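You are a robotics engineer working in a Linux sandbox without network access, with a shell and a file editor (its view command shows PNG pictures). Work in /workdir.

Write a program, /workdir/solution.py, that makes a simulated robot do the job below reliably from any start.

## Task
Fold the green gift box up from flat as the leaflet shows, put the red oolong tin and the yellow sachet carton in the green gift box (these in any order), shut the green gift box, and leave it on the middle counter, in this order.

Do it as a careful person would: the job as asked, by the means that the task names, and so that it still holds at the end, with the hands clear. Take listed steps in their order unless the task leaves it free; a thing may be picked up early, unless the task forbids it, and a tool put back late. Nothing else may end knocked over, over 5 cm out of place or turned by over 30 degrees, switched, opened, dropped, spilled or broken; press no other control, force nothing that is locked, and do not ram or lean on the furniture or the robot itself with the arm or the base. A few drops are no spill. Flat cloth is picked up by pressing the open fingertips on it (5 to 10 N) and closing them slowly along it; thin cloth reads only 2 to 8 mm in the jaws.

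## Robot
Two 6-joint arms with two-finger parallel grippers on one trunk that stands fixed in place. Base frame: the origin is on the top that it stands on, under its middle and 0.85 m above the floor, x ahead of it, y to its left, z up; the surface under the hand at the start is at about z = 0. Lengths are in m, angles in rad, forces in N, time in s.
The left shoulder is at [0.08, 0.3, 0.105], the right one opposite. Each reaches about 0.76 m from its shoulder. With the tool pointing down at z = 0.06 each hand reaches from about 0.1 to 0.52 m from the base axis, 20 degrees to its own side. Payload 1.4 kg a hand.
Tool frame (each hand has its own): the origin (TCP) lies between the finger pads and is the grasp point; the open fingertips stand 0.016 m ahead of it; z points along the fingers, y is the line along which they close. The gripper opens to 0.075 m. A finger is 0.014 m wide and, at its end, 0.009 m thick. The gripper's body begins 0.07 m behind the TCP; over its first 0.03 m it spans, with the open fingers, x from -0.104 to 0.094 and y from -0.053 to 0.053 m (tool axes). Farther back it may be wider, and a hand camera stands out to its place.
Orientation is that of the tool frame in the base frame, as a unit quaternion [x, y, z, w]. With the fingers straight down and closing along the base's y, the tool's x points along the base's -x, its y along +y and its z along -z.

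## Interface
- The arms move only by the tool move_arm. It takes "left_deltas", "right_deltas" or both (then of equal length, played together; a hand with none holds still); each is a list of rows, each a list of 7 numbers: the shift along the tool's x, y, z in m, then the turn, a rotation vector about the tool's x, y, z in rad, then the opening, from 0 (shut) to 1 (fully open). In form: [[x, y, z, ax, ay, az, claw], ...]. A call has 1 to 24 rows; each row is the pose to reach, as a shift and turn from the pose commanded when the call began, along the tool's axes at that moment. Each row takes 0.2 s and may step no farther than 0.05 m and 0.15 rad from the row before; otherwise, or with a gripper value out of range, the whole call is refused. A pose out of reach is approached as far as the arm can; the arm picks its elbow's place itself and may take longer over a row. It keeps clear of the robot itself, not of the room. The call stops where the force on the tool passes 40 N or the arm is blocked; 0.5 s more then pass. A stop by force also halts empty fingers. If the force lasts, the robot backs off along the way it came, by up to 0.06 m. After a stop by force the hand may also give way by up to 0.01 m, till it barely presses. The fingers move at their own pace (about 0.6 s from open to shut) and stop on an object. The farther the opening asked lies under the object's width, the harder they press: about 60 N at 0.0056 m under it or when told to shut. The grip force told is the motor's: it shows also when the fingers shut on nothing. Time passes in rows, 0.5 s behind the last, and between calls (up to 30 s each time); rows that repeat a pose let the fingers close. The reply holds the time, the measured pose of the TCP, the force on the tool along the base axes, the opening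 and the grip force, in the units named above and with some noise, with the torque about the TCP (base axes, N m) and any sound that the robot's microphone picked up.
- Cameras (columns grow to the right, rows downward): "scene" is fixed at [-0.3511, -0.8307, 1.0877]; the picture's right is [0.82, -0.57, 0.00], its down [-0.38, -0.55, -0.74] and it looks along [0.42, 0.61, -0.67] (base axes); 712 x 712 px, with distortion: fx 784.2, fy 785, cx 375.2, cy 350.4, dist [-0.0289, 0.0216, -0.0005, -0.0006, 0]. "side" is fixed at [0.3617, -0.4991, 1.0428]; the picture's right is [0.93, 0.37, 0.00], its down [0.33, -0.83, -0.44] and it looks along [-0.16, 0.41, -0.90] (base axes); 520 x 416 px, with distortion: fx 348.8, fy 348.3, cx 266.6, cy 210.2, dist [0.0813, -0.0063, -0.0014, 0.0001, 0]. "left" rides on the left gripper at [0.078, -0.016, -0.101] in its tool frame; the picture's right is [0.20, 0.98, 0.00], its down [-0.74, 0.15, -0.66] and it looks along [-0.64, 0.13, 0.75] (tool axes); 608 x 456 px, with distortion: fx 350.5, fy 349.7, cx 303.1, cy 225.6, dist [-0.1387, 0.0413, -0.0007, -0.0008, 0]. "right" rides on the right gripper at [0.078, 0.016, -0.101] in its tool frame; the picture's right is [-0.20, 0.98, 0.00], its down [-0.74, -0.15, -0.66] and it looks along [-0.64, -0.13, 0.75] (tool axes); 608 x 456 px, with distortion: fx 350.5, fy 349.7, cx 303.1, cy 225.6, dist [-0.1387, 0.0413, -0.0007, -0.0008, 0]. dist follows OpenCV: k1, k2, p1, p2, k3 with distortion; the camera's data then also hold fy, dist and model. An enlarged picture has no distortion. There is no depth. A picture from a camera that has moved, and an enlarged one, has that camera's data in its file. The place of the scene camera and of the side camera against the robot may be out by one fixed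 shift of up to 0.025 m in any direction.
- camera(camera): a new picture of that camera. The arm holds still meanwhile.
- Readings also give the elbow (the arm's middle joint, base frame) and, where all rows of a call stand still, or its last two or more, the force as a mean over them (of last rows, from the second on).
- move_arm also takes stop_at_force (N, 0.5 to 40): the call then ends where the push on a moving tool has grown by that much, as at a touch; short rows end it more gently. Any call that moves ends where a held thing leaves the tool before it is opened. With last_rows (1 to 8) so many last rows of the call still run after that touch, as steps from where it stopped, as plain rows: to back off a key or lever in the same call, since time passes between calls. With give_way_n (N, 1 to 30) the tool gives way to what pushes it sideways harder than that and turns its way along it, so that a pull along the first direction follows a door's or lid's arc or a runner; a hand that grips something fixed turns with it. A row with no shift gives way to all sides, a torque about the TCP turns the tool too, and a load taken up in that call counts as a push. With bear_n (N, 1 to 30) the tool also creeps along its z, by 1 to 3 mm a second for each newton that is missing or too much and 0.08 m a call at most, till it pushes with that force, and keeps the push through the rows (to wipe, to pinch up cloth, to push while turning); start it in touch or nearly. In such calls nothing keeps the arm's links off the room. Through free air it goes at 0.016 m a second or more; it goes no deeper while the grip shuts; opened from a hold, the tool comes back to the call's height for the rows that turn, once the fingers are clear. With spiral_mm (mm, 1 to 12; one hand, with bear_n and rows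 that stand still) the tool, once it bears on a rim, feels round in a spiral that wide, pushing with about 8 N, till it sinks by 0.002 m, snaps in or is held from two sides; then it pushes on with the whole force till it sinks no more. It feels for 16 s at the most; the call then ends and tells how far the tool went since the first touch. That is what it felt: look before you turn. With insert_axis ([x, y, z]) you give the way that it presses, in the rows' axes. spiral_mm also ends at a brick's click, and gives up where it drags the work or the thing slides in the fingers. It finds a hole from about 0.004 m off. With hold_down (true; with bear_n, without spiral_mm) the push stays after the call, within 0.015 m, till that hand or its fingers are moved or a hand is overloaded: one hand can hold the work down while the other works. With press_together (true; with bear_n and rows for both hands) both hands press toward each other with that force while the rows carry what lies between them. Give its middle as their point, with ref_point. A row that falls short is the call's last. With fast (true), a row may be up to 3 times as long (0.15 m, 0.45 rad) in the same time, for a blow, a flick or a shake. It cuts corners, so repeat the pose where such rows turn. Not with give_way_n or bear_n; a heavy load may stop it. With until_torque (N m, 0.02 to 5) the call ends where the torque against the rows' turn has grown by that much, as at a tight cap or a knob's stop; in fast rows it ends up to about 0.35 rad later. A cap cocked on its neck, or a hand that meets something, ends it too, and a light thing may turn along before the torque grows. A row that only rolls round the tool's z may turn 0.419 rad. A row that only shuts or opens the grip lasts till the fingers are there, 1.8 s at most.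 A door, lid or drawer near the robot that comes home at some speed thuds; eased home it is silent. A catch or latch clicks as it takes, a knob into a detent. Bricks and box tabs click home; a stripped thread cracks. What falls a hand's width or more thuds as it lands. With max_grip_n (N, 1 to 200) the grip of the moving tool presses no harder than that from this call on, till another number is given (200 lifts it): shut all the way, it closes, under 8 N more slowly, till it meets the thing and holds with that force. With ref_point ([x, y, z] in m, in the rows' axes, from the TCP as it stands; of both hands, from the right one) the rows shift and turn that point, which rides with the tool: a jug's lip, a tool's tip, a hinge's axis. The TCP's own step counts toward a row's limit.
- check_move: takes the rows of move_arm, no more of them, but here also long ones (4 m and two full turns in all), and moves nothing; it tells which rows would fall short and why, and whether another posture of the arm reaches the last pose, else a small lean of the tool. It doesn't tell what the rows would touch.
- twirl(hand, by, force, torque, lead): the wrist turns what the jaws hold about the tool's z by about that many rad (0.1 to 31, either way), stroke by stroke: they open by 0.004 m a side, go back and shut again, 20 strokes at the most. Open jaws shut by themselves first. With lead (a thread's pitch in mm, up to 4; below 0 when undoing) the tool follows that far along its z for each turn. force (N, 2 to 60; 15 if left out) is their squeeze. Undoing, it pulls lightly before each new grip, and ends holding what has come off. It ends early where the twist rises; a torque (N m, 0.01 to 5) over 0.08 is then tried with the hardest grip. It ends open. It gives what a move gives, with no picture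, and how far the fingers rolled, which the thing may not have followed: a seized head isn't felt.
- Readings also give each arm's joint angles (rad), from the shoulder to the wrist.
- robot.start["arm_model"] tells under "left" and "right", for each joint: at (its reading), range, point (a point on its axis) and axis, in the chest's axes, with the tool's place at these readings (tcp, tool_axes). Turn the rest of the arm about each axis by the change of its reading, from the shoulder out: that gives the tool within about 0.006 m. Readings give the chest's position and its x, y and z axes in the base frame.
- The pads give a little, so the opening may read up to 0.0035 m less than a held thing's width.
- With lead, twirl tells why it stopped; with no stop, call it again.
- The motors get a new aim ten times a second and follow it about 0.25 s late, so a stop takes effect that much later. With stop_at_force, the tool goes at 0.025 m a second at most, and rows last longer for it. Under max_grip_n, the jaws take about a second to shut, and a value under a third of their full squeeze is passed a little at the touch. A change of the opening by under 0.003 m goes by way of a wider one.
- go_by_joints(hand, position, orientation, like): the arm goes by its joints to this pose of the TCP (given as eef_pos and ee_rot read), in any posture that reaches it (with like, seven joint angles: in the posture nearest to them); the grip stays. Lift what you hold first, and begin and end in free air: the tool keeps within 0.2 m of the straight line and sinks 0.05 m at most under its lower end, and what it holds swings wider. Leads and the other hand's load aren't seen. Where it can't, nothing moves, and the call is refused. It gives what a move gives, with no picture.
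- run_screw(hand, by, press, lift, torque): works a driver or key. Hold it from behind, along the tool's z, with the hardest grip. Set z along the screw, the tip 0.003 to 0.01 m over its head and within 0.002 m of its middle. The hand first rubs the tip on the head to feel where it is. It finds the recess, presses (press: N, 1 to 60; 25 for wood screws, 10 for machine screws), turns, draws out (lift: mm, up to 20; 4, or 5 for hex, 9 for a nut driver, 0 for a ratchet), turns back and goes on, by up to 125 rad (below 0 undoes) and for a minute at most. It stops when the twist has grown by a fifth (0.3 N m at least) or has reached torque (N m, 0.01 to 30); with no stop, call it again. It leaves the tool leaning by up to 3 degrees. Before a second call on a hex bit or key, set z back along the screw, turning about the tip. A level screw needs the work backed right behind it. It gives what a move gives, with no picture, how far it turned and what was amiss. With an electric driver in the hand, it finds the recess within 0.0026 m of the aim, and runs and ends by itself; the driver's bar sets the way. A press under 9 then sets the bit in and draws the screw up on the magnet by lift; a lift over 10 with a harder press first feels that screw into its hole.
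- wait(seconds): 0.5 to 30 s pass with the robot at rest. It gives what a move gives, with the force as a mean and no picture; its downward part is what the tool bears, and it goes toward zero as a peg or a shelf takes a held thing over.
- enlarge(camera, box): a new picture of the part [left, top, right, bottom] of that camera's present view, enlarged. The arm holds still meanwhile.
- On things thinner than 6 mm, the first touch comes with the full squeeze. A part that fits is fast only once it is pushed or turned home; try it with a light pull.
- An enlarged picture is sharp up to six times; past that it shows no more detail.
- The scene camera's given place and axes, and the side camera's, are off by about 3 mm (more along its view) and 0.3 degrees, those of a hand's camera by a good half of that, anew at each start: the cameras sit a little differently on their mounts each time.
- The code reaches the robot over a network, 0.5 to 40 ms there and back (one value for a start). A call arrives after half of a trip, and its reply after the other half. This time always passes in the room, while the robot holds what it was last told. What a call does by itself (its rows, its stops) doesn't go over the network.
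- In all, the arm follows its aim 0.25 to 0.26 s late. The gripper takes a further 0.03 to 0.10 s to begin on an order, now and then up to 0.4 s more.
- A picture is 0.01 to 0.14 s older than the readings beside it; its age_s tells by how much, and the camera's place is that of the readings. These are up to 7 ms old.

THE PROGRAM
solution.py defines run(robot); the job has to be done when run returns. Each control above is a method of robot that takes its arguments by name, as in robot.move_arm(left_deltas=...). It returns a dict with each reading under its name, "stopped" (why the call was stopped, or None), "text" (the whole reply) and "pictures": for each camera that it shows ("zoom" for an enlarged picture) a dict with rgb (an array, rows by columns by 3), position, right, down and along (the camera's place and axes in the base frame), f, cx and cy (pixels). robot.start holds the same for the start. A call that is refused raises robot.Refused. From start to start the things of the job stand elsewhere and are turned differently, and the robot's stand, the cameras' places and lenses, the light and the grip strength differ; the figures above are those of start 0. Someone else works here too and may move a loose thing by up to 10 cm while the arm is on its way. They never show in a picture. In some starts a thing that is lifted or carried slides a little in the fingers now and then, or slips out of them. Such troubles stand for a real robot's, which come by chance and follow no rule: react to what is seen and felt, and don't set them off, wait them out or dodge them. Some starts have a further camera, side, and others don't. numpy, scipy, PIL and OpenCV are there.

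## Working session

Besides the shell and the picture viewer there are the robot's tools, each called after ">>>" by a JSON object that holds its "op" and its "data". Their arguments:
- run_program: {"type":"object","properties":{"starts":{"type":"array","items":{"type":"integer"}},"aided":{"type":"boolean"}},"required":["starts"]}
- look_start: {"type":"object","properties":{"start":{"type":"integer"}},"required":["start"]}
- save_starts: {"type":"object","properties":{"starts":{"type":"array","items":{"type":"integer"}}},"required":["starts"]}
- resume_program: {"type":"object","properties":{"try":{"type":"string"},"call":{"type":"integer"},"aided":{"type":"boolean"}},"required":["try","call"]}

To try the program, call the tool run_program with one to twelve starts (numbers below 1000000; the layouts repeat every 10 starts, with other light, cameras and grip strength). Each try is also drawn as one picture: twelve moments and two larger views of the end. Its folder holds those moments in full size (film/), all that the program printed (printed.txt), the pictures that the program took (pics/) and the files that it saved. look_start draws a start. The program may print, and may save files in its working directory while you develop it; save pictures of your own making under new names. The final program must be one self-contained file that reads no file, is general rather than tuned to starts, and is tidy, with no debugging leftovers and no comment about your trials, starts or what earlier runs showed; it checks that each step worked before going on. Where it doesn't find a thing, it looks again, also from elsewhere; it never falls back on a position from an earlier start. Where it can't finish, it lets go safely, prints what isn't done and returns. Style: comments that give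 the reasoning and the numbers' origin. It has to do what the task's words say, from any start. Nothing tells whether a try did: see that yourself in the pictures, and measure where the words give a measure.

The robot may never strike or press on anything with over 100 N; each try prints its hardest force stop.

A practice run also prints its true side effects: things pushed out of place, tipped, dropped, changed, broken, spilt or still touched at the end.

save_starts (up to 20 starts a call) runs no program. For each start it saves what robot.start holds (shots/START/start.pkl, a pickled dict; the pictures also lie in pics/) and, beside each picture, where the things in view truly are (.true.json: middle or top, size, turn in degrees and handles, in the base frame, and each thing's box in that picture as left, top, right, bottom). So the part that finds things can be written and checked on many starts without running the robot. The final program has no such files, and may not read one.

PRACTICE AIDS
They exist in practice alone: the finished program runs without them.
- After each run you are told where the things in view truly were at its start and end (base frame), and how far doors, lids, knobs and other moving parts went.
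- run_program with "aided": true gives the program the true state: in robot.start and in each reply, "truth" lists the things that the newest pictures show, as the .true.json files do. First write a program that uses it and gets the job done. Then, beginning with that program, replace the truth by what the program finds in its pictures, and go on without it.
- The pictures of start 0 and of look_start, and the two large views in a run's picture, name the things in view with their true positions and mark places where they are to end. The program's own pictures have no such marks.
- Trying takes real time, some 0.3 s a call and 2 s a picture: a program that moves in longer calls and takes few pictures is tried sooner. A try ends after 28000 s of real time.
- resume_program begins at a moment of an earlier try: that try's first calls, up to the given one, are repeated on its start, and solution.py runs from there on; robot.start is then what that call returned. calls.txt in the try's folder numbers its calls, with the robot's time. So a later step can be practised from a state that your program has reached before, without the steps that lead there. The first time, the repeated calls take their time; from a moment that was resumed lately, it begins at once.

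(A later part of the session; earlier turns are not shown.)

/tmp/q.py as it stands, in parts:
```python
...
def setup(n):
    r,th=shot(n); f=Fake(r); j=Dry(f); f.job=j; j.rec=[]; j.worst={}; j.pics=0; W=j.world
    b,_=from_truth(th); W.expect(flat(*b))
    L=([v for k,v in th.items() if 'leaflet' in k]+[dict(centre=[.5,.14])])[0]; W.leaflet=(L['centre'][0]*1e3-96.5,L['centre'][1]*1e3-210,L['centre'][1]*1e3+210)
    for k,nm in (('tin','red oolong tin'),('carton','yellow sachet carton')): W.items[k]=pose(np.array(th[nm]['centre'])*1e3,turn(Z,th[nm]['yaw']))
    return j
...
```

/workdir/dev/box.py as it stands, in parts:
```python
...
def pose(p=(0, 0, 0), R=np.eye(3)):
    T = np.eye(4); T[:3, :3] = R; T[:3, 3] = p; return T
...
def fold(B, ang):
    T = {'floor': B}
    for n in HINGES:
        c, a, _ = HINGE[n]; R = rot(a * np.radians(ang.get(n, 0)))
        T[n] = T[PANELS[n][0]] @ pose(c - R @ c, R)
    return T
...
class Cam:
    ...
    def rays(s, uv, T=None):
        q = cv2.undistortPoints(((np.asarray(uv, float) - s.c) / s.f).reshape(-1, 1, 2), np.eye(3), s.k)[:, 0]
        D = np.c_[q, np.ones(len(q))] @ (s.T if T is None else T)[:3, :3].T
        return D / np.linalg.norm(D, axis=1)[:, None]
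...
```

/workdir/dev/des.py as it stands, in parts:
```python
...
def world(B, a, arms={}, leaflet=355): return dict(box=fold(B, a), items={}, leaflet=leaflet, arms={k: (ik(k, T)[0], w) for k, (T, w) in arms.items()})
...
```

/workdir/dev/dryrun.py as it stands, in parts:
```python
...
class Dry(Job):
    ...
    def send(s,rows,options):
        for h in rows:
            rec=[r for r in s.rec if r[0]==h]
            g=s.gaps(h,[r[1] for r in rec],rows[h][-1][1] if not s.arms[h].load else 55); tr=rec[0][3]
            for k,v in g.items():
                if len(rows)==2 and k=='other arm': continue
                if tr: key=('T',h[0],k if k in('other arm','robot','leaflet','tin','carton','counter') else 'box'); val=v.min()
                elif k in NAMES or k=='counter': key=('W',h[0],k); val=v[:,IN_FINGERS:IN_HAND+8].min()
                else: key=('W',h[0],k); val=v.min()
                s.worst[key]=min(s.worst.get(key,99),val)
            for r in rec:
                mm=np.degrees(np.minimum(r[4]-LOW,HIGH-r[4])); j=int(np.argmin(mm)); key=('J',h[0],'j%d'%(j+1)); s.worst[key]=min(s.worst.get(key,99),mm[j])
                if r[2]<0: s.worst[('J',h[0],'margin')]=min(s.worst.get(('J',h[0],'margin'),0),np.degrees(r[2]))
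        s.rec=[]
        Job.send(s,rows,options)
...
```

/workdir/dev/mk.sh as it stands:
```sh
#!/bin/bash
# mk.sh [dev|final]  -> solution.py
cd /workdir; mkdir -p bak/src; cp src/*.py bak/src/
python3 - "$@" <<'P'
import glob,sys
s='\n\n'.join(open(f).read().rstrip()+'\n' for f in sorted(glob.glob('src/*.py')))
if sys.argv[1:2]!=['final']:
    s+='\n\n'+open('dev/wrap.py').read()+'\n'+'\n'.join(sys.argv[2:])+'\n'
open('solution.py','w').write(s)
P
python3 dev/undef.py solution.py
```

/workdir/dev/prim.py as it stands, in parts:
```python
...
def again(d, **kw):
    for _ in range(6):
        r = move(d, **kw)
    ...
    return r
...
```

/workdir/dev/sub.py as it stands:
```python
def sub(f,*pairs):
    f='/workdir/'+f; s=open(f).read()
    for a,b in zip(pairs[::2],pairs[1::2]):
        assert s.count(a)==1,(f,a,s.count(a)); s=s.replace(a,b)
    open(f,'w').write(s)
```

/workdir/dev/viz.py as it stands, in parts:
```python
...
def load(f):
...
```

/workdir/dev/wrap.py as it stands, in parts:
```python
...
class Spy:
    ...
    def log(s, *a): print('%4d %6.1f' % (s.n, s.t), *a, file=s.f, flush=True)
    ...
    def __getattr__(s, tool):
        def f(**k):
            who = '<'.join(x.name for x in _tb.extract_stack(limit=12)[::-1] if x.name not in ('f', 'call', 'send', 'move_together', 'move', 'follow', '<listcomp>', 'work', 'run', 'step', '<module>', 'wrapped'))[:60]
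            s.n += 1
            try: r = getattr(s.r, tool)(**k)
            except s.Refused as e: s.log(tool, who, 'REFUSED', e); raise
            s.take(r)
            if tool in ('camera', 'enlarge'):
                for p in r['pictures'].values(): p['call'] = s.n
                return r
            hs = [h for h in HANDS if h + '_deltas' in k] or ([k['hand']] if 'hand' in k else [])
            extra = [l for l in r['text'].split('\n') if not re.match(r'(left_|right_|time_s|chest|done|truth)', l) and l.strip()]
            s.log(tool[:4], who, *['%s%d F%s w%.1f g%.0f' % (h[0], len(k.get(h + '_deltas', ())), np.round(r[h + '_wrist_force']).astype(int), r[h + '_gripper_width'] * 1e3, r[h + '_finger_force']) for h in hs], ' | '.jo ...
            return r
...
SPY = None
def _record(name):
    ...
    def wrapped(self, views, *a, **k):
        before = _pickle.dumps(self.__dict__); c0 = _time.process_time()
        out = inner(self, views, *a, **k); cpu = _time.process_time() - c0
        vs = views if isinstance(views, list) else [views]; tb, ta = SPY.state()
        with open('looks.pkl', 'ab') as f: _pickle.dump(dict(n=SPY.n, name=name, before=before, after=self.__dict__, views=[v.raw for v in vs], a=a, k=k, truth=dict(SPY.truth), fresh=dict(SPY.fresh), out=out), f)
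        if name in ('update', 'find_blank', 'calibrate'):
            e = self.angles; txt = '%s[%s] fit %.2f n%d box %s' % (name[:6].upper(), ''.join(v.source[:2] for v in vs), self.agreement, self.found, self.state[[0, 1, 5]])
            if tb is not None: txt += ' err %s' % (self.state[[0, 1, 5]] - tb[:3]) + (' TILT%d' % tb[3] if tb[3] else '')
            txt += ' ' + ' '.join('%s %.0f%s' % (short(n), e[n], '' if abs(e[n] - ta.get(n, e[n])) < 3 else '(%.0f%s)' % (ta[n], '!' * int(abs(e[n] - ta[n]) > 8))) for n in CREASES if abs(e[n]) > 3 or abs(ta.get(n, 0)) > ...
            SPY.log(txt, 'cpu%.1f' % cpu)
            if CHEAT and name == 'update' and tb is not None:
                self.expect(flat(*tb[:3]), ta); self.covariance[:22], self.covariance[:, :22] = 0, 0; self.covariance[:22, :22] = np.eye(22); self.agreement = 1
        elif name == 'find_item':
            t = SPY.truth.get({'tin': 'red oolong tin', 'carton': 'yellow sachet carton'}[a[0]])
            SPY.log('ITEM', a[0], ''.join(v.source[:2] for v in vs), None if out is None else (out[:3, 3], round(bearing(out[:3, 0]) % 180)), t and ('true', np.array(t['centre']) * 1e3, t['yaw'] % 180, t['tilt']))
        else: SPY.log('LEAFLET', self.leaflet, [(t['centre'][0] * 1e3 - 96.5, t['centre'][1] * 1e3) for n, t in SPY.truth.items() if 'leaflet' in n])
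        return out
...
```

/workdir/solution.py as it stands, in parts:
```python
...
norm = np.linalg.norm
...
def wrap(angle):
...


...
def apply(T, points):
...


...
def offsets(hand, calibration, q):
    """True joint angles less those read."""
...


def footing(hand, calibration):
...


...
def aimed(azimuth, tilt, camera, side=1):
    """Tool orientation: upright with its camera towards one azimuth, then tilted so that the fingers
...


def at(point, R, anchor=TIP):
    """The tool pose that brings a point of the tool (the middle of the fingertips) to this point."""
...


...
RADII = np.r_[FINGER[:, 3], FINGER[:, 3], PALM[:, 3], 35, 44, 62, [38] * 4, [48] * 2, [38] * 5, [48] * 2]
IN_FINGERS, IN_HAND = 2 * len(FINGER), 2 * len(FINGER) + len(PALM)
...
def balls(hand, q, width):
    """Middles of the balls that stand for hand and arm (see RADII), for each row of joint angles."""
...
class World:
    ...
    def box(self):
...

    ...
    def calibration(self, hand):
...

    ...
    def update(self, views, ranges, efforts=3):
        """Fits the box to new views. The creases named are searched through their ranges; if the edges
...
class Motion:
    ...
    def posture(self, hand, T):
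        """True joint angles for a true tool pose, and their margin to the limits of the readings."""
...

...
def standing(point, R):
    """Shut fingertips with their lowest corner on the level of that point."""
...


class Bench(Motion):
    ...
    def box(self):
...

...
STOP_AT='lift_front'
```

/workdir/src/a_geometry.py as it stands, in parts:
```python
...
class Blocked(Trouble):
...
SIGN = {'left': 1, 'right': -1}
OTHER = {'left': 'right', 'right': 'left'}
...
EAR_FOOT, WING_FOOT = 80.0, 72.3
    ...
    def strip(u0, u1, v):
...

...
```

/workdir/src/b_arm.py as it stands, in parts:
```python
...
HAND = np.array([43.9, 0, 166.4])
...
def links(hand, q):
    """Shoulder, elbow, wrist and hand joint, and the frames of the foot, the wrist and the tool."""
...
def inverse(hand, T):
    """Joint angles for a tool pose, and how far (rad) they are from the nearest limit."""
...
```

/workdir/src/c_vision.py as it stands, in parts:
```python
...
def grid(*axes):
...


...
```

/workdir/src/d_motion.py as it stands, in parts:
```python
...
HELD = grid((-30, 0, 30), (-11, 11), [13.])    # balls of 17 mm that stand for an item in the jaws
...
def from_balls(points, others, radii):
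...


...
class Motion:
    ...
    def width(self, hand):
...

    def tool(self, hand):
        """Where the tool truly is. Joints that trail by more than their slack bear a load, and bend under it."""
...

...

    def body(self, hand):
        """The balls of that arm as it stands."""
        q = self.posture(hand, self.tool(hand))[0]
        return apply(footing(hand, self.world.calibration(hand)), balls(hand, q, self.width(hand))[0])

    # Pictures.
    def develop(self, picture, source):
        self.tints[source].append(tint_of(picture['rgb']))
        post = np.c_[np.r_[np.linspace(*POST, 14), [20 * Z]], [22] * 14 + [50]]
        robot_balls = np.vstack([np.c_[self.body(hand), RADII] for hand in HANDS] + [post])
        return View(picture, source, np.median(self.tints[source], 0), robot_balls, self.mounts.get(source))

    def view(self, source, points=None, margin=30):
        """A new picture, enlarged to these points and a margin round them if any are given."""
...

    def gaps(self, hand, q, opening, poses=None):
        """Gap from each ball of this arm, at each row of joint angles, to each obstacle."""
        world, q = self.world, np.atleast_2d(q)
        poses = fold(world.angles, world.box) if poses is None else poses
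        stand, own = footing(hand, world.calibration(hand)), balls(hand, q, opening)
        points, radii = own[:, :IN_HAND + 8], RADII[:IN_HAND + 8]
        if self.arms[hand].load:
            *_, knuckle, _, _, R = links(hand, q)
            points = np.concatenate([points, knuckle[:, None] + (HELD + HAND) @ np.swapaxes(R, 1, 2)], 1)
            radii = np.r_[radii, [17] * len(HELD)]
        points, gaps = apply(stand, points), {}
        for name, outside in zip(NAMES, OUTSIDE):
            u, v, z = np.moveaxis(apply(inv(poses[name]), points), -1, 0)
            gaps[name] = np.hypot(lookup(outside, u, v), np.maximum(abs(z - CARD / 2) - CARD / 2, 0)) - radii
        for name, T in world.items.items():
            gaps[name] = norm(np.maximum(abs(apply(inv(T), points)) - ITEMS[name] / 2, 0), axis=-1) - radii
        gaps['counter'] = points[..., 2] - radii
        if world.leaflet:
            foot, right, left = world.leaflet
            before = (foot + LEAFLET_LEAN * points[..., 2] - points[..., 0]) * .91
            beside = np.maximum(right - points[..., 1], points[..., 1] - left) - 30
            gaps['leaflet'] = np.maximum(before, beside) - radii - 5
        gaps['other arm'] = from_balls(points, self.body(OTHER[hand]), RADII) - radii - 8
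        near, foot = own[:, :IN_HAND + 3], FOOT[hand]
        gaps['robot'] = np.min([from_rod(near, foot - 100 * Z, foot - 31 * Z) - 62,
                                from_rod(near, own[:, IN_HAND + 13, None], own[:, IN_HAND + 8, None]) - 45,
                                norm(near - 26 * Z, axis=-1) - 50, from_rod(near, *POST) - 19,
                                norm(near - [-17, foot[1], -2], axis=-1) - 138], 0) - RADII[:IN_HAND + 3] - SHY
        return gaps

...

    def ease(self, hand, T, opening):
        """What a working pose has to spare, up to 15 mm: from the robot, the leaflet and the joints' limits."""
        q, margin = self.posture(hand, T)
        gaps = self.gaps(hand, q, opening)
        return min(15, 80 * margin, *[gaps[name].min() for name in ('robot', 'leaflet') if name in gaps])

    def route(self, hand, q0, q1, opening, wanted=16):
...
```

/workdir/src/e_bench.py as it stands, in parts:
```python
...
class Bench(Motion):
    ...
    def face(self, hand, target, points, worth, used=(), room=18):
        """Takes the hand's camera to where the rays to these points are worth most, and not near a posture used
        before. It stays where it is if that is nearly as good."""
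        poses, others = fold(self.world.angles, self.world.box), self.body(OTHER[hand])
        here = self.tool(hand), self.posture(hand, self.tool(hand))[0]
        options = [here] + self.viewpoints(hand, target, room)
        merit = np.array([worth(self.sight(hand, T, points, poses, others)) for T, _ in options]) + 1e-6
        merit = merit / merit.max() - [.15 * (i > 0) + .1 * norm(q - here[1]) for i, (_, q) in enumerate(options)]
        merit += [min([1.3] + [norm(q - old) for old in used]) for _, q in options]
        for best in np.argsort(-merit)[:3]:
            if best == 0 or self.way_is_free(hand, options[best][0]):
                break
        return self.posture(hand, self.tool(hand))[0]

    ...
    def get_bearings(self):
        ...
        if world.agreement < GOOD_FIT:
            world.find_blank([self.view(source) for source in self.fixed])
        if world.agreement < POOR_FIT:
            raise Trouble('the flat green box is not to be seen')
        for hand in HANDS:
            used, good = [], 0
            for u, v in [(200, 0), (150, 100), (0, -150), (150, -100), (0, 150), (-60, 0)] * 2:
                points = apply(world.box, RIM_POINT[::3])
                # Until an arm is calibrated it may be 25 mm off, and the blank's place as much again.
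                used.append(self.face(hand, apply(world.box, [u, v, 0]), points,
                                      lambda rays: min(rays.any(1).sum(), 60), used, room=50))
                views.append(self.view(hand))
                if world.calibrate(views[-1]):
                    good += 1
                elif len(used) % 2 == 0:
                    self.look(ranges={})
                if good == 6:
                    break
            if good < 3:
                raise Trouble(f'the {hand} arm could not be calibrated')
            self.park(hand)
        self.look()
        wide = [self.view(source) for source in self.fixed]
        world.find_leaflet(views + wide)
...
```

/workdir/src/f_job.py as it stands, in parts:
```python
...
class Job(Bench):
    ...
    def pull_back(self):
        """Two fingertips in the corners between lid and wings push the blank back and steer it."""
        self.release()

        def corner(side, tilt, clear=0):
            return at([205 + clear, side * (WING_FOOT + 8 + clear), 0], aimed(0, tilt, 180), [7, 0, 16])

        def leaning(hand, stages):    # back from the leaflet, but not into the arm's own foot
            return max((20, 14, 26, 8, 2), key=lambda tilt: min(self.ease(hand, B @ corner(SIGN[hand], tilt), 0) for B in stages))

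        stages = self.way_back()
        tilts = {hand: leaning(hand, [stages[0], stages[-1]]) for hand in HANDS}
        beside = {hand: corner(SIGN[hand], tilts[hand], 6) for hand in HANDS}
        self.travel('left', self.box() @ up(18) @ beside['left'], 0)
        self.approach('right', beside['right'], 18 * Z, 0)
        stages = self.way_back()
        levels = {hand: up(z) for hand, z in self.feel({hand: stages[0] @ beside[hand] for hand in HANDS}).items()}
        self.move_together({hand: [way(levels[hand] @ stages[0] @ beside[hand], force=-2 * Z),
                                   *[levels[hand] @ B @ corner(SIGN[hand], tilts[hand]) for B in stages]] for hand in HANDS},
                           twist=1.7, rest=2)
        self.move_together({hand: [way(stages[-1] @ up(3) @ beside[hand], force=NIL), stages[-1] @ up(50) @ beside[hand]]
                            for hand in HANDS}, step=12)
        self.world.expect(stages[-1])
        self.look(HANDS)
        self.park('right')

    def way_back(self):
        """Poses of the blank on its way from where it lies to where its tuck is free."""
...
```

```bash
cd /workdir
sed -n 1,60p runs/083_start9/log.txt | grep -E "CALIB|ITEM|UPD" | cut -c1-150 | tail -12; grep -A12 "====== pull_back" runs/083_start9/log.txt | head -16| cut -c1-260
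cat >> /tmp/q.py <<'E'
def fromck(path,n):
    j=setup(n); c=pickle.load(open(path,'rb')); j.world.__dict__.update(c['world']); return j
def name(i): return 'finger' if i<IN_FINGERS else 'palm%d'%(i-IN_FINGERS) if i<IN_HAND else ['knuckle','j5','wrist','f1','f2','f3','f4','f5','elbow'][min(i-IN_HAND,8)]
def pair(j,TL,TR,op=0):
    out=[]
    for read in (0,1):
        P=[]
        for h,T in (('left',TL),('right',TR)):
            q=j.posture(h,T)[0]; c=j.world.calibration(h)
            P.append(balls(h,q-offsets(h,c,q),op)[0] if read else apply(footing(h,c),balls(h,q,op)[0]))
        D=norm(P[0][:,None]-P[1][None],axis=2)-RADII[:,None]-RADII; a,b=np.unravel_index(D.argmin(),D.shape); out.append('%s-%s %.0f'%(name(a),name(b),D.min()))
    return out
E
cp /tmp/q.py dev/q.py; cat > /tmp/q3.py <<'E'
exec(open('/workdir/dev/q.py').read())
j=fromck('/workdir/runs/083_start9/ck_76.pkl',9); B=j.box(); print(j.world.calibration('left'),j.world.calibration('right'))
for tl,tr,az in ((20,20,0),(8,30,0),(30,8,0),(30,30,0),(30,30,30),(20,32,30),(8,32,30),(26,26,20)):
    print(tl,tr,az,pair(j,*[B@at([211, s * 86, 0], aimed(-az, t, 180-az,s), [7, 0, 16]) for s,t in ((1,tl),(-1,tr))]))
j=fromck('/workdir/runs/083_start0/ck_52.pkl',0); B=j.box()
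print(pair(j,B@at((274,0,30),aimed(180,-3,90)),B@standing([160,-35,17],aimed(20,35,290))))
E
python3 /tmp/q3.py
```

```text
  26   59.3 CALIBR[ri] fit 0.74 n126 box [140.5  67.6 -11.8] err [ 7.5 -1.4  0.2]  cpu0.2
  28   61.6 CALIBR[ri] fit 0.65 n106 box [140.5  67.6 -11.8] err [ 7.5 -1.4  0.2]  cpu0.2
  30   61.6 UPDATE[scsi] fit 0.69 n307 box [139.5  65.8 -11.9] err [ 6.5 -3.2  0.1]  cpu0.4
  32   66.1 CALIBR[ri] fit 0.90 n129 box [139.6  67.2 -11.9] err [ 6.6 -1.8  0.1]  cpu0.2
  35   71.9 UPDATE[scsi] fit 0.81 n700 box [138.8  63.2 -11.9] err [ 5.8 -5.8  0.1]  cpu0.2
  37   71.9 ITEM tin scsi (array([295.5, 323.4,   8.5]), 100) ('true', array([289., 321.,   9.]), 114.0, 0)
  37   71.9 ITEM carton scsi (array([ 371.5, -160.2,    8.5]), 24) ('true', array([ 372., -156.,    9.]), 23.0, 0)
  40   77.3 ITEM tin scsi (array([297.9, 316.7,   8.5]), 118) ('true', array([289., 321.,   9.]), 114.0, 0)
  44   80.8 ITEM tin lescsi (array([294.3, 317.1,   8.5]), 112) ('true', array([289., 321.,   9.]), 114.0, 0)
  55   96.2 ITEM tin lescsi (array([258.9, 398.8,   8.5]), 2) ('true', array([253., 402.,   9.]), 1.0, 0)
  59   98.9 ITEM carton scsi (array([ 376.9, -160.3,    8.5]), 24) ('true', array([ 372., -156.,    9.]), 23.0, 0)
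  63  101.2 ITEM carton riscsi (array([ 378.2, -158.3,    8.5]), 24) ('true', array([ 372., -156.,    9.]), 23.0, 0)
  76  119.6 ====== pull_back cpu 23
  77  122.7 move travel<pull_back<_run_code<_run_module_as_main l10 F[-4  4 -1] w0.0 g41 left joints allow a turn about the tool's z of: [2.618, -1.571]
  78  125.8 move travel<approach<pull_back<_run_code r11 F[-1 -1  1] w0.0 g46 right joints allow a turn about the tool's z of: [1.047, 0.0]
  81  125.8 UPDATE[scsiri] fit 0.78 n577 box [139.8  64.9 -11.9] err [ 6.8 -4.1  0.1]  cpu0.2
  82  127.2 move approach<pull_back<_run_code r1 F[ 0 -1  0] w0.0 g46 right hand out of reach, approached as far as the arm can: row 1 (row 1: the arm would meet the other arm; short by 0.003 m and 0.017 rad) | right joints allow a turn about the tool's z of: 
  82  127.2 TROUBLE right hand out of reach, approached as far as the arm can: row 1 (row 1: the arm would meet the other arm; short by 0.003 m and 0.017 rad) pull_back:1458>approach:1303>follow:1203>move:1007>move_together:1026>send:1058
  83  127.9 move let_go<recover<recover<_run_code l1 F[-2  3  0] w0.0 g40 left hand out of reach, approached as far as the arm can: row 1 (row 1: the arm would meet the other arm; short by 0.003 m and 0.017 rad) | left joints allow a turn about the tool's z of
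  84  128.6 move let_go<recover<recover<_run_code r1 F[-1  0  2] w0.0 g46 right hand out of reach, approached as far as the arm can: row 1 (row 1: the arm would meet the other arm; short by 0.004 m and 0.017 rad) | right joints allow a turn about the tool's z 
  85  131.2 move travel<park<let_go<recover<recover l10 F[ 1 -1 -3] w0.0 g40 left joints allow a turn about the tool's z of: [1.92, -2.269]
  86  132.0 go_b travel<park<let_go<recover<recover<_run_code<_run_module_as_ l0 F[5 0 2] w0.0 g41 
  87  135.1 move travel<park<let_go<recover<recover r11 F[-6  0 -2] w0.0 g46 right joints allow a turn about the tool's z of: [2.269, -1.92]
  88  135.8 go_b travel<park<let_go<recover<recover<_run_code<_run_module_as_ r0 F[-6  1 -3] w0.0 g46 
  89  141.6 move travel<way_is_free<face<recover<recover l24 F[1 0 2] w0.0 g41 left joints allow a turn about the tool's z of: [1.222, -2.618]
--
  97  160.0 ====== pull_back cpu 28
  98  162.7 move travel<pull_back<_run_code<_run_module_as_main l10 F[0 1 3] w0.0 g40 left joints allow a turn about the tool's z of: [2.618, -1.571]
[ 1.   0.1  0.7  1.8  2.8  0.8  0.   0.   0.6  0.8 15.9  1.5 -2.   0.1 -1.  -1.7 -0.7 -1.5  0.  -0.   0. ] [-0.5  0.   0.2 -2.8 -1.   1.3  0.1  0.   0.6  0.8 -4.2 -1.4 -1.  -0.2 -0.9 -1.1  1.2 -1.8  0.   0.   0. ]
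20 20 0 ['j5-j5 13', 'j5-j5 -2']
8 30 0 ['wrist-j5 30', 'wrist-j5 18']
30 8 0 ['j5-j5 32', 'j5-j5 30']
30 30 0 ['j5-j5 11', 'j5-j5 -3']
30 30 30 ['palm0-palm3 45', 'palm0-palm3 35']
20 32 30 ['palm0-palm3 41', 'palm0-palm3 27']
8 32 30 ['palm0-palm3 44', 'palm0-palm3 28']
26 26 20 ['j5-j5 39', 'j5-j5 24']
['elbow-j5 27', 'elbow-j5 16']
```

```bash
cd /workdir; python3 - <<'E'
exec(open('/workdir/dev/sub.py').read())
sub('src/d_motion.py',
'''    def body(self, hand):
        """The balls of that arm as it stands."""
        q = self.posture(hand, self.tool(hand))[0]
        return apply(footing(hand, self.world.calibration(hand)), balls(hand, q, self.width(hand))[0])
''','''    def bodies(self, hand, q, opening):
        """The arm's balls at each row of true joint angles: where they are, and where the controller takes them to be."""
        q, calibration = np.atleast_2d(q), self.world.calibration(hand)
        return (apply(footing(hand, calibration), balls(hand, q, opening)),
                balls(hand, q - offsets(hand, calibration, q.mean(0)), opening))

    def body(self, hand, T=None):
        """The same for one arm as it stands, or as it would with its tool at T."""
        q = self.posture(hand, self.tool(hand) if T is None else T)[0]
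        return [part[0] for part in self.bodies(hand, q, self.width(hand))]
''',
"np.c_[self.body(hand), RADII]","np.c_[self.body(hand)[0], RADII]",
'''    def gaps(self, hand, q, opening, poses=None):
        """Gap from each ball of this arm, at each row of joint angles, to each obstacle."""
        world, q = self.world, np.atleast_2d(q)
        poses = fold(world.angles, world.box) if poses is None else poses
        stand, own = footing(hand, world.calibration(hand)), balls(hand, q, opening)
        points, radii = own[:, :IN_HAND + 8], RADII[:IN_HAND + 8]
        if self.arms[hand].load:
            *_, knuckle, _, _, R = links(hand, q)
            points = np.concatenate([points, knuckle[:, None] + (HELD + HAND) @ np.swapaxes(R, 1, 2)], 1)
            radii = np.r_[radii, [17] * len(HELD)]
        points, gaps = apply(stand, points), {}
''','''    def gaps(self, hand, q, opening, other=None):
        """Gap from each ball of this arm, at each row of joint angles, to each obstacle. The other hand
        is where it stands, or at the pose given."""
        world, q, gaps = self.world, np.atleast_2d(q), {}
        poses, others = fold(world.angles, world.box), self.body(OTHER[hand], other)
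        points, own = self.bodies(hand, q, opening)
        points, radii = points[:, :IN_HAND + 9], RADII[:IN_HAND + 9]
        gaps['other arm'] = from_balls(own[:, :IN_HAND + 9], others[1], RADII) - radii - 8
        if self.arms[hand].load:
            *_, knuckle, _, _, R = links(hand, q)
            held = apply(footing(hand, world.calibration(hand)), knuckle[:, None] + (HELD + HAND) @ np.swapaxes(R, 1, 2))
            points, radii = np.concatenate([points, held], 1), np.r_[radii, [17] * len(HELD)]
''',
"        gaps['other arm'] = from_balls(points, self.body(OTHER[hand]), RADII) - radii - 8\n","        gaps['other hand'] = from_balls(points, others[0][:IN_HAND], RADII[:IN_HAND]) - radii - 3\n",
'''    def ease(self, hand, T, opening):
        """What a working pose has to spare, up to 15 mm: from the robot, the leaflet and the joints' limits."""
        q, margin = self.posture(hand, T)
        gaps = self.gaps(hand, q, opening)
        return min(15, 80 * margin, *[gaps[name].min() for name in ('robot', 'leaflet') if name in gaps])
''','''    def ease(self, hand, T, opening, other=None):
        """What a working pose has to spare, up to 15 mm: from the robot, the leaflet and the joints' limits."""
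        q, margin = self.posture(hand, T)
        gaps = self.gaps(hand, q, opening, other)
        return min(15, 80 * margin, *[gaps[name].min() for name in ('robot', 'other arm', 'other hand', 'leaflet') if name in gaps])
''')
sub('src/e_bench.py',"poses, others = fold(self.world.angles, self.world.box), self.body(OTHER[hand])","poses, others = fold(self.world.angles, self.world.box), self.body(OTHER[hand])[0]",
'''                # Until an arm is calibrated it may be 25 mm off, and the blank's place as much again.
                used.append(self.face(hand, apply(world.box, [u, v, 0]), points,
                                      lambda rays: min(rays.any(1).sum(), 60), used, room=50))
                views.append(self.view(hand))
''','''                # Until an arm is calibrated it may be 25 mm off, and the blank's place as much again.
                q = self.face(hand, apply(world.box, [u, v, 0]), points,
                              lambda rays: min(rays.any(1).sum(), 60), used, room=50 if good < 2 else 28)
                if any(norm(q - old) < .2 for old in used):
                    continue
                used.append(q)
                views.append(self.view(hand))
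''')
sub('src/f_job.py',
'''        def corner(side, tilt, clear=0):
            return at([205 + clear, side * (WING_FOOT + 8 + clear), 0], aimed(0, tilt, 180), [7, 0, 16])

        def leaning(hand, stages):    # back from the leaflet, but not into the arm's own foot
            return max((20, 14, 26, 8, 2), key=lambda tilt: min(self.ease(hand, B @ corner(SIGN[hand], tilt), 0) for B in stages))

        stages = self.way_back()
        tilts = {hand: leaning(hand, [stages[0], stages[-1]]) for hand in HANDS}
        beside = {hand: corner(SIGN[hand], tilts[hand], 6) for hand in HANDS}
''','''        def corner(hand, tilts, clear=0):    # the wrists need the hands turned outward
            side, tilt = SIGN[hand], tilts[HANDS.index(hand)]
            return at([204.5 + clear, side * (WING_FOOT + .5 + clear), 0], aimed(-20, tilt, 160, side), [7, -8 * side, 16])

        def ease(tilts):    # leaning back keeps off the leaflet, but nears the arm's own foot
            return min(self.ease(hand, B @ corner(hand, tilts), 0, B @ corner(OTHER[hand], tilts))
                       for hand in HANDS for B in (stages[0], stages[-1]))

        stages = self.way_back()
        tilts = max(grid((20, 12, 28, 5), (24, 16, 32)), key=ease)
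        beside = {hand: corner(hand, tilts, 6) for hand in HANDS}
''',"levels[hand] @ B @ corner(SIGN[hand], tilts[hand]) for B","levels[hand] @ B @ corner(hand, tilts) for B")
sub('dev/wrap.py',"with open('looks.pkl', 'ab') as f:","with open('lk_%d_%s.pkl' % (SPY.n, name[-4:]), 'ab') as f:",
"if not re.match(r'(left_|right_|time_s|chest|done|truth)', l) and l.strip()]","if not re.match(r'(left_|right_|time_s|chest|done|truth)', l) and l.strip() and 'joints allow' not in l]",
"'<module>', 'wrapped'))[:60]","'<module>', 'wrapped', '_run_code', '_run_module_as_main', 'main'))[:60]",
"            s.log(tool[:4], who,","""            if 'would meet' in r['text']:
                P = [balls(h, inverse(h, pose(np.array(r[h + '_eef_pos']) * 1e3, Rotation.from_quat(r[h + '_ee_rot']).as_matrix()))[0], r[h + '_gripper_width'] * 1e3)[0] for h in HANDS]
                D = norm(P[0][:, None] - P[1][None], axis=2) - RADII[:, None] - RADII; a, b = np.unravel_index(D.argmin(), D.shape)
                s.log('MEET', a - IN_HAND, b - IN_HAND, '%.0f' % D.min(), r['left_joint angles'], r['right_joint angles'])
            s.log(tool[:4], who,""")
sub('dev/dryrun.py',"k=='other arm': continue","k in('other arm','other hand'): continue","k in('other arm','robot'","k in('other arm','other hand','robot'")
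E
python3 - <<'E'
exec(open('/workdir/dev/off.py').read())
R=aimed(-20,20,160,1); print(R@[7,-8,16]-R@[7,0,16]); R=aimed(-20,20,160,-1); print(R@[7,8,16]-R@[7,0,16])
E
(python3 dev/dryrun.py 1 3 > /tmp/a.txt &  python3 dev/dryrun.py 8 9 > /tmp/b.txt; wait); cat /tmp/a.txt /tmp/b.txt | grep -E "other|pull_back|TROUBLE" | cut -c1-200; dev/mk.sh dev
```

```text
[-2.7 -7.5  0. ]
[-2.7  7.5  0. ]
1 lift_front | 31s 10c 6p cpu1.5 [213, 40, -28] Wl:other_arm=5 
1 break_top 1 | 54s 23c 14p cpu3.7 [242, -35, 0] Wl:other_arm=7 Wr:front=7 Wr:lid=7 
1 fold_ear 1 back | 38s 14c 11p cpu2.1 [242, -35, 0] Tr:other_arm=7 Wl:innerL=-0 Wl:wingL=6 Wr:front=7 Wr:lid=7 
1 roll_side 1 | 28s 12c 6p cpu1.4 [242, -35, 0] Tl:box=2 Wl:innerL=-11 Wl:other_arm=4 Wl:tuck=-5 
1 break_top -1 | 53s 24c 14p cpu3.6 [242, 35, 0] Wl:front=7 Wl:lid=7 Wr:other_arm=7 
3 lift_front | 31s 10c 6p cpu1.1 [213, 40, -28] Wl:other_arm=5 
3 break_top 1 | 54s 23c 14p cpu3.4 [242, -35, 0] Wl:other_arm=7 Wr:front=7 Wr:lid=7 
3 fold_ear 1 back | 38s 14c 11p cpu1.6 [242, -35, 0] Tr:other_arm=7 Wl:innerL=-0 Wl:wingL=6 Wr:front=7 Wr:lid=7 
3 roll_side 1 | 28s 12c 6p cpu1.1 [242, -35, 0] Tl:box=2 Wl:innerL=-11 Wl:other_arm=4 Wl:tuck=-5 
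3 break_top -1 | 53s 24c 14p cpu3.4 [242, 35, 0] Wl:front=7 Wl:lid=7 Wr:other_arm=7 
8 pull_back | 25s 9c 7p cpu2.5 [41, 128, -6] Wl:robot=-8 
8 lift_front | 29s 10c 6p cpu1.6 [180, 40, -28] Wl:other_arm=5 
8 break_top 1 | 48s 22c 14p cpu4.1 [220, -35, 0] Wl:other_arm=7 Wr:front=7 Wr:lid=7 
8 roll_side 1 | 28s 12c 6p cpu1.4 [220, -35, 0] Tl:box=2 Wl:innerL=-11 Wl:other_arm=0 Wl:tuck=-5 
8 break_top -1 | 55s 24c 14p cpu4.0 [220, 35, 0] Tl:box=3 Wl:front=7 Wl:lid=7 Wr:other_arm=6 
9 lift_front | 31s 10c 6p cpu1.0 [213, 40, -28] Wl:other_arm=5 
9 break_top 1 | 54s 23c 14p cpu3.8 [242, -35, 0] Wl:other_arm=7 Wr:front=7 Wr:lid=7 
9 fold_ear 1 back | 38s 14c 11p cpu2.0 [242, -35, 0] Tr:other_arm=7 Wl:innerL=-0 Wl:wingL=6 Wr:front=7 Wr:lid=7 
9 roll_side 1 | 28s 12c 6p cpu1.3 [242, -35, 0] Tl:box=2 Wl:innerL=-11 Wl:other_arm=4 Wl:tuck=-5 
9 break_top -1 | 56s 25c 14p cpu3.2 [242, 35, 0] Wl:front=7 Wl:lid=7 Wr:other_arm=7 
built
```

>>> {"op": "run_program", "data": {"starts": [0,1,3,9], "aided": true}}

```text
start 0: the program ran to its end; ended at 1295 s after 748 calls; force stops 0; side effects: gift box lid is still touched; picture: runs/084_start0/film.png
truly, at the start (base frame, m): green gift box middle [0.097, 0.134, 0.002], turned -96.0 degrees; red oolong tin middle [0.303, 0.415, 0.009], turned 27.0 degrees; green gift box inside top [0.101, 0.134, 0.003], turned -96.0 degrees; yellow sachet carton middle [0.279, -0.076, 0.009], turned -88.0 degrees; middle counter top [0.23, 0.12, 0.0], turned -90.0 degrees; gift box leaflet middle [0.501, 0.184, 0.133], turned -90.0 degrees; green gift box left lid wing middle [0.268, 0.211, 0.002], turned to 0.0 degrees (shut 90.0, open 0.0); green gift box tuck flap middle [0.335, 0.11, 0.002], turned to -0.0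 degrees (shut 90.0, open 0.0); green gift box left back ear middle [0.187, 0.228, 0.002], turned to 0.0 degrees (shut 90.0, open 0.0); green gift box lid middle [0.258, 0.118, 0.002], turned to -0.0 degrees (shut 90.0, open 0.0); green gift box back wall middle [0.179, 0.126, 0.002], turned to -0.0 degrees (shut 90.0, open 0.0); green gift box left inner wall middle [0.115, 0.314, 0.002], turned to -0.0 degrees (shut 90.0, open 0.0); green gift box left wall top middle [0.112, 0.281, 0.002], turned to -0.0 degrees (shut 90.0, open 0.0); green gift box left outer wall middle [0.108, 0.247, 0.002], turned to -0.0 degrees (shut 90.0, open 0.0); green gift box right lid wing middle [0.249, 0.024, 0.002], turned to 0.0 degrees (shut 90.0, open 0.0); white cutlery holder middle [0.444, -0.588, 0.317], turned -88.0 degrees
truly, at the end (base frame, m): green gift box middle [0.259, -0.17, 0.002], turned -67.0 degrees; red oolong tin middle [0.263, -0.169, 0.029], turned -68.0 degrees; green gift box inside top [0.263, -0.169, 0.003], turned -67.0 degrees; yellow sachet carton middle [0.261, -0.159, 0.012], turned -67.0 degrees; middle counter top [0.23, 0.12, 0.0], turned -90.0 degrees; green gift box left wall top middle [0.228, -0.096, 0.063], turned to 82.8 degrees (shut 90.0, open 0.0); green gift box left lid wing middle [0.228, -0.107, 0.068], turned to 94.2 degrees (shut 90.0, open 0.0); green gift box left outer wall middle [0.227, -0.093, 0.032], turned to 89.6 degrees (shut 90.0, open 0.0); green gift box left inner wall middle [0.229, -0.1, 0.034], turned to 96.5 degrees (shut 90.0, open 0.0); green gift box left front ear middle [0.202, -0.108, 0.03], turned to 89.5 degrees (shut 90.0, open 0.0); green gift box left back ear middle [0.254, -0.085, 0.03], turned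 to 89.5 degrees (shut 90.0, open 0.0); green gift box lid middle [0.266, -0.167, 0.087], turned to 58.9 degrees (shut 90.0, open 0.0); green gift box tuck flap middle [0.205, -0.194, 0.099], turned to 60.4 degrees (shut 90.0, open 0.0); green gift box front wall middle [0.213, -0.19, 0.032], turned to 91.2 degrees (shut 90.0, open 0.0); green gift box back wall middle [0.306, -0.15, 0.032], turned to 91.1 degrees (shut 90.0, open 0.0); green gift box right wall top middle [0.291, -0.244, 0.063], turned to 82.8 degrees (shut 90.0, open 0.0)
truly, parts that move: green gift box left lid wing turns from 90 (shut) to 0 (open) degrees: 0 at the start, -0.5 to 163.9 on the way, 94.2 at the end; green gift box tuck flap turns from 90 (shut) to 0 (open) degrees: -0 at the start, -0 to 108.2 on the way, 60.4 at the end; green gift box left back ear turns from 90 (shut) to 0 (open) degrees: 0 at the start, -28.9 to 143.6 on the way, 89.5 at the end; green gift box lid turns from 90 (shut) to 0 (open) degrees: -0 at the start, -2.5 to 86.5 on the way, 58.9 at the end; green gift box back wall turns from 90 (shut) to 0 (open) degrees: -0 at the start, -0 to 148.7 on the way, 91.1 at the end; green gift box left inner wall turns from 90 (shut) to 0 (open) degrees: -0 at the start, -7.2 to 110.7 on the way, 96.5 at the end; green gift box left wall top turns from 90 (shut) to 0 (open) degrees: -0 at the start, -0 to 98.8 on the way, 82.8 at the end; green gift box left outer wall turns from 90 (shut) to 0 (open) degrees: -0 at the start, -0 to 90.2 on the way, 89.6 at the end
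break_top 1: the box is not where it was
shut_lid: the box is not where it was
shut_lid: the box is not where it was
shut_lid: the box is not where it was
shut_lid: the box is not where it was
halt too many troubles
35 steps; last ! shut_lid@744 ! missing 1 cpu 122

start 1: the program ran to its end; ended at 661 s after 343 calls; force stops 0; side effects: none; picture: runs/084_start1/film.png
truly, at the start (base frame, m): green gift box middle [0.147, 0.045, 0.002], turned -122.0 degrees; red oolong tin middle [0.187, 0.395, 0.009], turned -172.0 degrees; green gift box inside top [0.15, 0.043, 0.003], turned -122.0 degrees; yellow sachet carton middle [0.318, -0.242, 0.009], turned 147.0 degrees; middle counter top [0.23, 0.02, 0.0], turned -90.0 degrees; green gift box tuck flap middle [0.349, -0.082, 0.002], turned to -0.0 degrees (shut 90.0, open 0.0); green gift box right lid wing middle [0.234, -0.121, 0.002], turned to 0.0 degrees (shut 90.0, open 0.0); green gift box left inner wall middle [0.243, 0.198, 0.002], turned to -0.0 degrees (shut 90.0, open 0.0); green gift box lid middle [0.285, -0.042, 0.002], turned to -0.0 degrees (shut 90.0, open 0.0); green gift box left wall top middle [0.226, 0.17, 0.002], turned to -0.0 degrees (shut 90.0, open 0.0); green gift box left front ear middle [0.133, 0.175, 0.002], turned to -0.0 degrees (shut 90.0, open 0.0); green gift box left outer wall middle [0.208, 0.141, 0.002], turned to -0.0 degrees (shut 90.0, open 0.0); green gift box right back ear middle [0.161, -0.085, 0.002], turned to 0.0 degrees (shut 90.0, open 0.0); green gift box left lid wing middle [0.335, 0.038, 0.002], turned to 0.0 degrees (shut 90.0, open 0.0); green gift box back wall middle [0.217, 0.001, 0.002], turned to -0.0 degrees (shut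 90.0, open 0.0); green gift box left back ear middle [0.27, 0.089, 0.002], turned to 0.0 degrees (shut 90.0, open 0.0)
truly, at the end (base frame, m): green gift box middle [0.168, 0.116, 0.034], turned -94.0 degrees; red oolong tin middle [0.187, 0.395, 0.009], turned -172.0 degrees; green gift box inside top [0.172, 0.116, 0.033], turned -94.0 degrees; yellow sachet carton middle [0.257, -0.401, 0.009], turned 178.0 degrees; middle counter top [0.23, 0.02, 0.0], turned -90.0 degrees; green gift box tuck flap middle [0.385, 0.101, 0.023], turned to 50.8 degrees (shut 90.0, open 0.0); green gift box lid middle [0.319, 0.106, 0.002], turned to 0.7 degrees (shut 90.0, open 0.0); gift box leaflet middle [0.502, 0.108, 0.133], turned -90.0 degrees; green gift box left lid wing middle [0.325, 0.2, 0.002], turned to 0.1 degrees (shut 90.0, open 0.0); green gift box right lid wing middle [0.312, 0.012, 0.002], turned to -0.1 degrees (shut 90.0, open 0.0); green gift box back wall middle [0.239, 0.111, 0.002], turned to 38.5 degrees (shut 90.0, open 0.0); green gift box left back ear middle [0.244, 0.213, 0.002], turned to 0.1 degrees (shut 90.0, open 0.0); green gift box right back ear middle [0.23, 0.009, 0.002], turned to 0.5 degrees (shut 90.0, open 0.0); green gift box front wall middle [0.144, 0.117, 0.092], turned to 84.0 degrees (shut 90.0, open 0.0); green gift box left outer wall middle [0.176, 0.23, 0.035], turned to 0.2 degrees (shut 90.0, open 0.0); green gift box right outer wall middle [0.16, 0.002, 0.035], turned to 0.3 degrees (shut 90.0, open 0.0)
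truly, parts that move: green gift box tuck flap turns from 90 (shut) to 0 (open) degrees: -0 at the start, -0 to 90.9 on the way, 50.8 at the end; green gift box right lid wing turns from 90 (shut) to 0 (open) degrees: 0 at the start, -0.3 to 0.2 on the way, -0.1 at the end; green gift box left inner wall turns from 90 (shut) to 0 (open) degrees: -0 at the start, -0 to 0.1 on the way, 0.1 at the end; green gift box lid turns from 90 (shut) to 0 (open) degrees: -0 at the start, -0 to 11.3 on the way, 0.7 at the end; green gift box left wall top turns from 90 (shut) to 0 (open) degrees: -0 at the start, -0 to 0.3 on the way, 0.2 at the end; green gift box left front ear turns from 90 (shut) to 0 (open) degrees: -0 at the start, -19 to 1.3 on the way, -4.8 at the end; green gift box left outer wall turns from 90 (shut) to 0 (open) degrees: -0 at the start, -0 to 0.8 on the way, 0.2 at the end; green gift box right back ear turns from 90 (shut) to 0 (open) degrees: 0 at the start, -1.2 to 0.5 on the way, 0.5 at the end
pull_back: stopped in row 3 (right hand): the arm was blocked (hand on something outside); the commanded pose is now the measured one
fold_back: the box is not where it was
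fold_back: right hand out of reach, approached as far as the arm can: row 5 (row 5: the arm would meet the robot's body; short by 0.007 m and 0.0 rad)
raise_lid: the box is not where it was
raise_lid: the box is not where it was
halt too many troubles
19 steps; last ! raise_lid@337 ! missing 4 cpu 104

start 3: the program ran to its end; ended at 578 s after 299 calls; force stops 0; side effects: none; picture: runs/084_start3/film.png
truly, at the start (base frame, m): green gift box middle [0.133, 0.041, 0.002], turned -84.0 degrees; red oolong tin middle [0.328, 0.323, 0.009], turned -174.0 degrees; green gift box inside top [0.137, 0.041, 0.003], turned -84.0 degrees; yellow sachet carton middle [0.315, -0.208, 0.009], turned -25.0 degrees; middle counter top [0.23, 0.02, 0.0], turned -90.0 degrees; gift box leaflet middle [0.498, 0.119, 0.133], turned -90.0 degrees; green gift box left lid wing middle [0.284, 0.152, 0.002], turned to 0.0 degrees (shut 90.0, open 0.0); green gift box tuck flap middle [0.371, 0.067, 0.002], turned to -0.0 degrees (shut 90.0, open 0.0); green gift box left back ear middle [0.202, 0.152, 0.002], turned to 0.0 degrees (shut 90.0, open 0.0); green gift box lid middle [0.294, 0.059, 0.002], turned to -0.0 degrees (shut 90.0, open 0.0); green gift box right lid wing middle [0.305, -0.035, 0.002], turned to 0.0 degrees (shut 90.0, open 0.0); green gift box right inner wall middle [0.153, -0.139, 0.002], turned to -0.0 degrees (shut 90.0, open 0.0); green gift box left inner wall middle [0.113, 0.221, 0.002], turned to -0.0 degrees (shut 90.0, open 0.0); green gift box right back ear middle [0.224, -0.052, 0.002], turned to 0.0 degrees (shut 90.0, open 0.0); green gift box left wall top middle [0.117, 0.188, 0.002], turned to -0.0 degrees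 (shut 90.0, open 0.0); green gift box back wall middle [0.215, 0.05, 0.002], turned to -0.0 degrees (shut 90.0, open 0.0)
truly, at the end (base frame, m): green gift box middle [0.199, 0.057, 0.025], turned -113.0 degrees; red oolong tin middle [0.328, 0.323, 0.009], turned -174.0 degrees; green gift box inside top [0.203, 0.055, 0.025], turned -113.0 degrees; yellow sachet carton middle [0.253, -0.408, 0.009], turned 1.0 degrees; middle counter top [0.23, 0.02, 0.0], turned -90.0 degrees; green gift box front wall middle [0.166, 0.071, 0.077], turned to 82.5 degrees (shut 90.0, open 0.0); green gift box left front ear middle [0.205, 0.166, 0.076], turned to -4.6 degrees (shut 90.0, open 0.0); green gift box right front ear middle [0.124, -0.022, 0.076], turned to -4.6 degrees (shut 90.0, open 0.0); green gift box left outer wall middle [0.244, 0.162, 0.025], turned to 0.0 degrees (shut 90.0, open 0.0); green gift box left wall top middle [0.258, 0.193, 0.025], turned to 0.1 degrees (shut 90.0, open 0.0); green gift box left inner wall middle [0.271, 0.223, 0.025], turned to -0.0 degrees (shut 90.0, open 0.0); green gift box right outer wall middle [0.154, -0.048, 0.025], turned to 0.1 degrees (shut 90.0, open 0.0); green gift box back wall middle [0.269, 0.027, 0.007], turned to 36.9 degrees (shut 90.0, open 0.0); green gift box right wall top middle [0.141, -0.079, 0.025], turned to 0.3 degrees (shut 90.0, open 0.0); green gift box left back ear middle [0.308, 0.121, 0.007], turned to 0.1 degrees (shut 90.0, open 0.0); green gift box right lid wing middle [0.305, -0.091, 0.022], turned to -0.9 degrees (shut 90.0, open 0.0)
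truly, parts that move: green gift box left lid wing turns from 90 (shut) to 0 (open) degrees: 0 at the start, 0 to 0.5 on the way, 0.5 at the end; green gift box tuck flap turns from 90 (shut) to 0 (open) degrees: -0 at the start, -0 to 92.7 on the way, 51.3 at the end; green gift box left back ear turns from 90 (shut) to 0 (open) degrees: 0 at the start, 0 to 0.1 on the way, 0.1 at the end; green gift box lid turns from 90 (shut) to 0 (open) degrees: -0 at the start, -0 to 11.5 on the way, 0.6 at the end; green gift box right lid wing turns from 90 (shut) to 0 (open) degrees: 0 at the start, -0.9 to 0.3 on the way, -0.9 at the end; green gift box right inner wall turns from 90 (shut) to 0 (open) degrees: -0 at the start, -0 to 3.9 on the way, 0.4 at the end; green gift box left inner wall turns from 90 (shut) to 0 (open) degrees: -0 at the start, -0 to -0 on the way, -0 at the end; green gift box right back ear turns from 90 (shut) to 0 (open) degrees: 0 at the start, -1.1 to 0.2 on the way, -0.4 at the end
fold_back: the jaws missed the back ear
raise_lid: a pose is beyond the reach of the left arm
raise_lid: a pose is beyond the reach of the left arm
raise_lid: a pose is beyond the reach of the left arm
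raise_lid: a pose is beyond the reach of the left arm
halt too many troubles
19 steps; last ! raise_lid@298 ! missing 4 cpu 100

start 9: the program ran to its end; ended at 1169 s after 688 calls; force stops 0; side effects: none; picture: runs/084_start9/film.png
truly, at the start (base frame, m): green gift box middle [0.133, 0.069, 0.002], turned -102.0 degrees; red oolong tin middle [0.289, 0.321, 0.009], turned 114.0 degrees; green gift box inside top [0.137, 0.068, 0.003], turned -102.0 degrees; yellow sachet carton middle [0.372, -0.156, 0.009], turned 23.0 degrees; middle counter top [0.23, 0.02, 0.0], turned -90.0 degrees; gift box leaflet middle [0.504, 0.117, 0.133], turned -90.0 degrees; green gift box left lid wing middle [0.311, 0.128, 0.002], turned to 0.0 degrees (shut 90.0, open 0.0); green gift box left back ear middle [0.233, 0.153, 0.002], turned to 0.0 degrees (shut 90.0, open 0.0); green gift box left inner wall middle [0.17, 0.246, 0.002], turned to -0.0 degrees (shut 90.0, open 0.0); green gift box left wall top middle [0.163, 0.213, 0.002], turned to -0.0 degrees (shut 90.0, open 0.0); green gift box left outer wall middle [0.156, 0.18, 0.002], turned to -0.0 degrees (shut 90.0, open 0.0); green gift box right lid wing middle [0.273, -0.057, 0.002], turned to 0.0 degrees (shut 90.0, open 0.0); green gift box tuck flap middle [0.367, 0.02, 0.002], turned to -0.0 degrees (shut 90.0, open 0.0); green gift box lid middle [0.292, 0.035, 0.002], turned to -0.0 degrees (shut 90.0, open 0.0); green gift box back wall middle [0.213, 0.052, 0.002], turned to -0.0 degrees (shut 90.0, open 0.0); green gift box right back ear middle [0.191, -0.048, 0.002], turned to 0.0 degrees (shut 90.0, open 0.0)
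truly, at the end (base frame, m): green gift box middle [0.243, -0.022, 0.002], turned -109.0 degrees; red oolong tin middle [0.249, -0.026, 0.029], turned 70.0 degrees; green gift box inside top [0.247, -0.023, 0.003], turned -109.0 degrees; middle counter top [0.23, 0.02, 0.0], turned -90.0 degrees; green gift box right back ear middle [0.245, -0.107, 0.03], turned to 89.5 degrees (shut 90.0, open 0.0); green gift box right wall top middle [0.218, -0.098, 0.063], turned to 85.6 degrees (shut 90.0, open 0.0); green gift box left wall top middle [0.269, 0.054, 0.063], turned to 81.0 degrees (shut 90.0, open 0.0); green gift box left front ear middle [0.241, 0.064, 0.031], turned to 89.4 degrees (shut 90.0, open 0.0); green gift box right outer wall middle [0.217, -0.101, 0.032], turned to 89.6 degrees (shut 90.0, open 0.0); green gift box left outer wall middle [0.27, 0.058, 0.032], turned to 89.6 degrees (shut 90.0, open 0.0); green gift box right inner wall middle [0.219, -0.094, 0.033], turned to 93.7 degrees (shut 90.0, open 0.0); green gift box right lid wing middle [0.222, -0.088, 0.038], turned to 95.9 degrees (shut 90.0, open 0.0); green gift box left inner wall middle [0.268, 0.051, 0.034], turned to 98.2 degrees (shut 90.0, open 0.0); gift box leaflet middle [0.504, 0.117, 0.133], turned -90.0 degrees; green gift box left back ear middle [0.296, 0.045, 0.03], turned to 89.5 degrees (shut 90.0, open 0.0); green gift box left lid wing middle [0.267, 0.043, 0.038], turned to 98.3 degrees (shut 90.0, open 0.0)
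truly, parts that move: green gift box left lid wing turns from 90 (shut) to 0 (open) degrees: 0 at the start, -0.6 to 168.1 on the way, 98.3 at the end; green gift box left back ear turns from 90 (shut) to 0 (open) degrees: 0 at the start, -25.9 to 148.3 on the way, 89.5 at the end; green gift box left inner wall turns from 90 (shut) to 0 (open) degrees: -0 at the start, -7.3 to 111.1 on the way, 98.2 at the end; green gift box left wall top turns from 90 (shut) to 0 (open) degrees: -0 at the start, -0 to 99.4 on the way, 81 at the end; green gift box left outer wall turns from 90 (shut) to 0 (open) degrees: -0 at the start, -1 to 90.2 on the way, 89.6 at the end; green gift box right lid wing turns from 90 (shut) to 0 (open) degrees: 0 at the start, -1.5 to 165.7 on the way, 95.9 at the end; green gift box tuck flap turns from 90 (shut) to 0 (open) degrees: -0 at the start, -0 to 105.7 on the way, 88.2 at the end; green gift box lid turns from 90 (shut) to 0 (open) degrees: -0 at the start, -1.5 to 91.4 on the way, 91.4 at the end
lift_front: the box is not where it was
29 steps; last fold_w-1@633 shut_lid@663 None@687 missing 0 cpu 115
```

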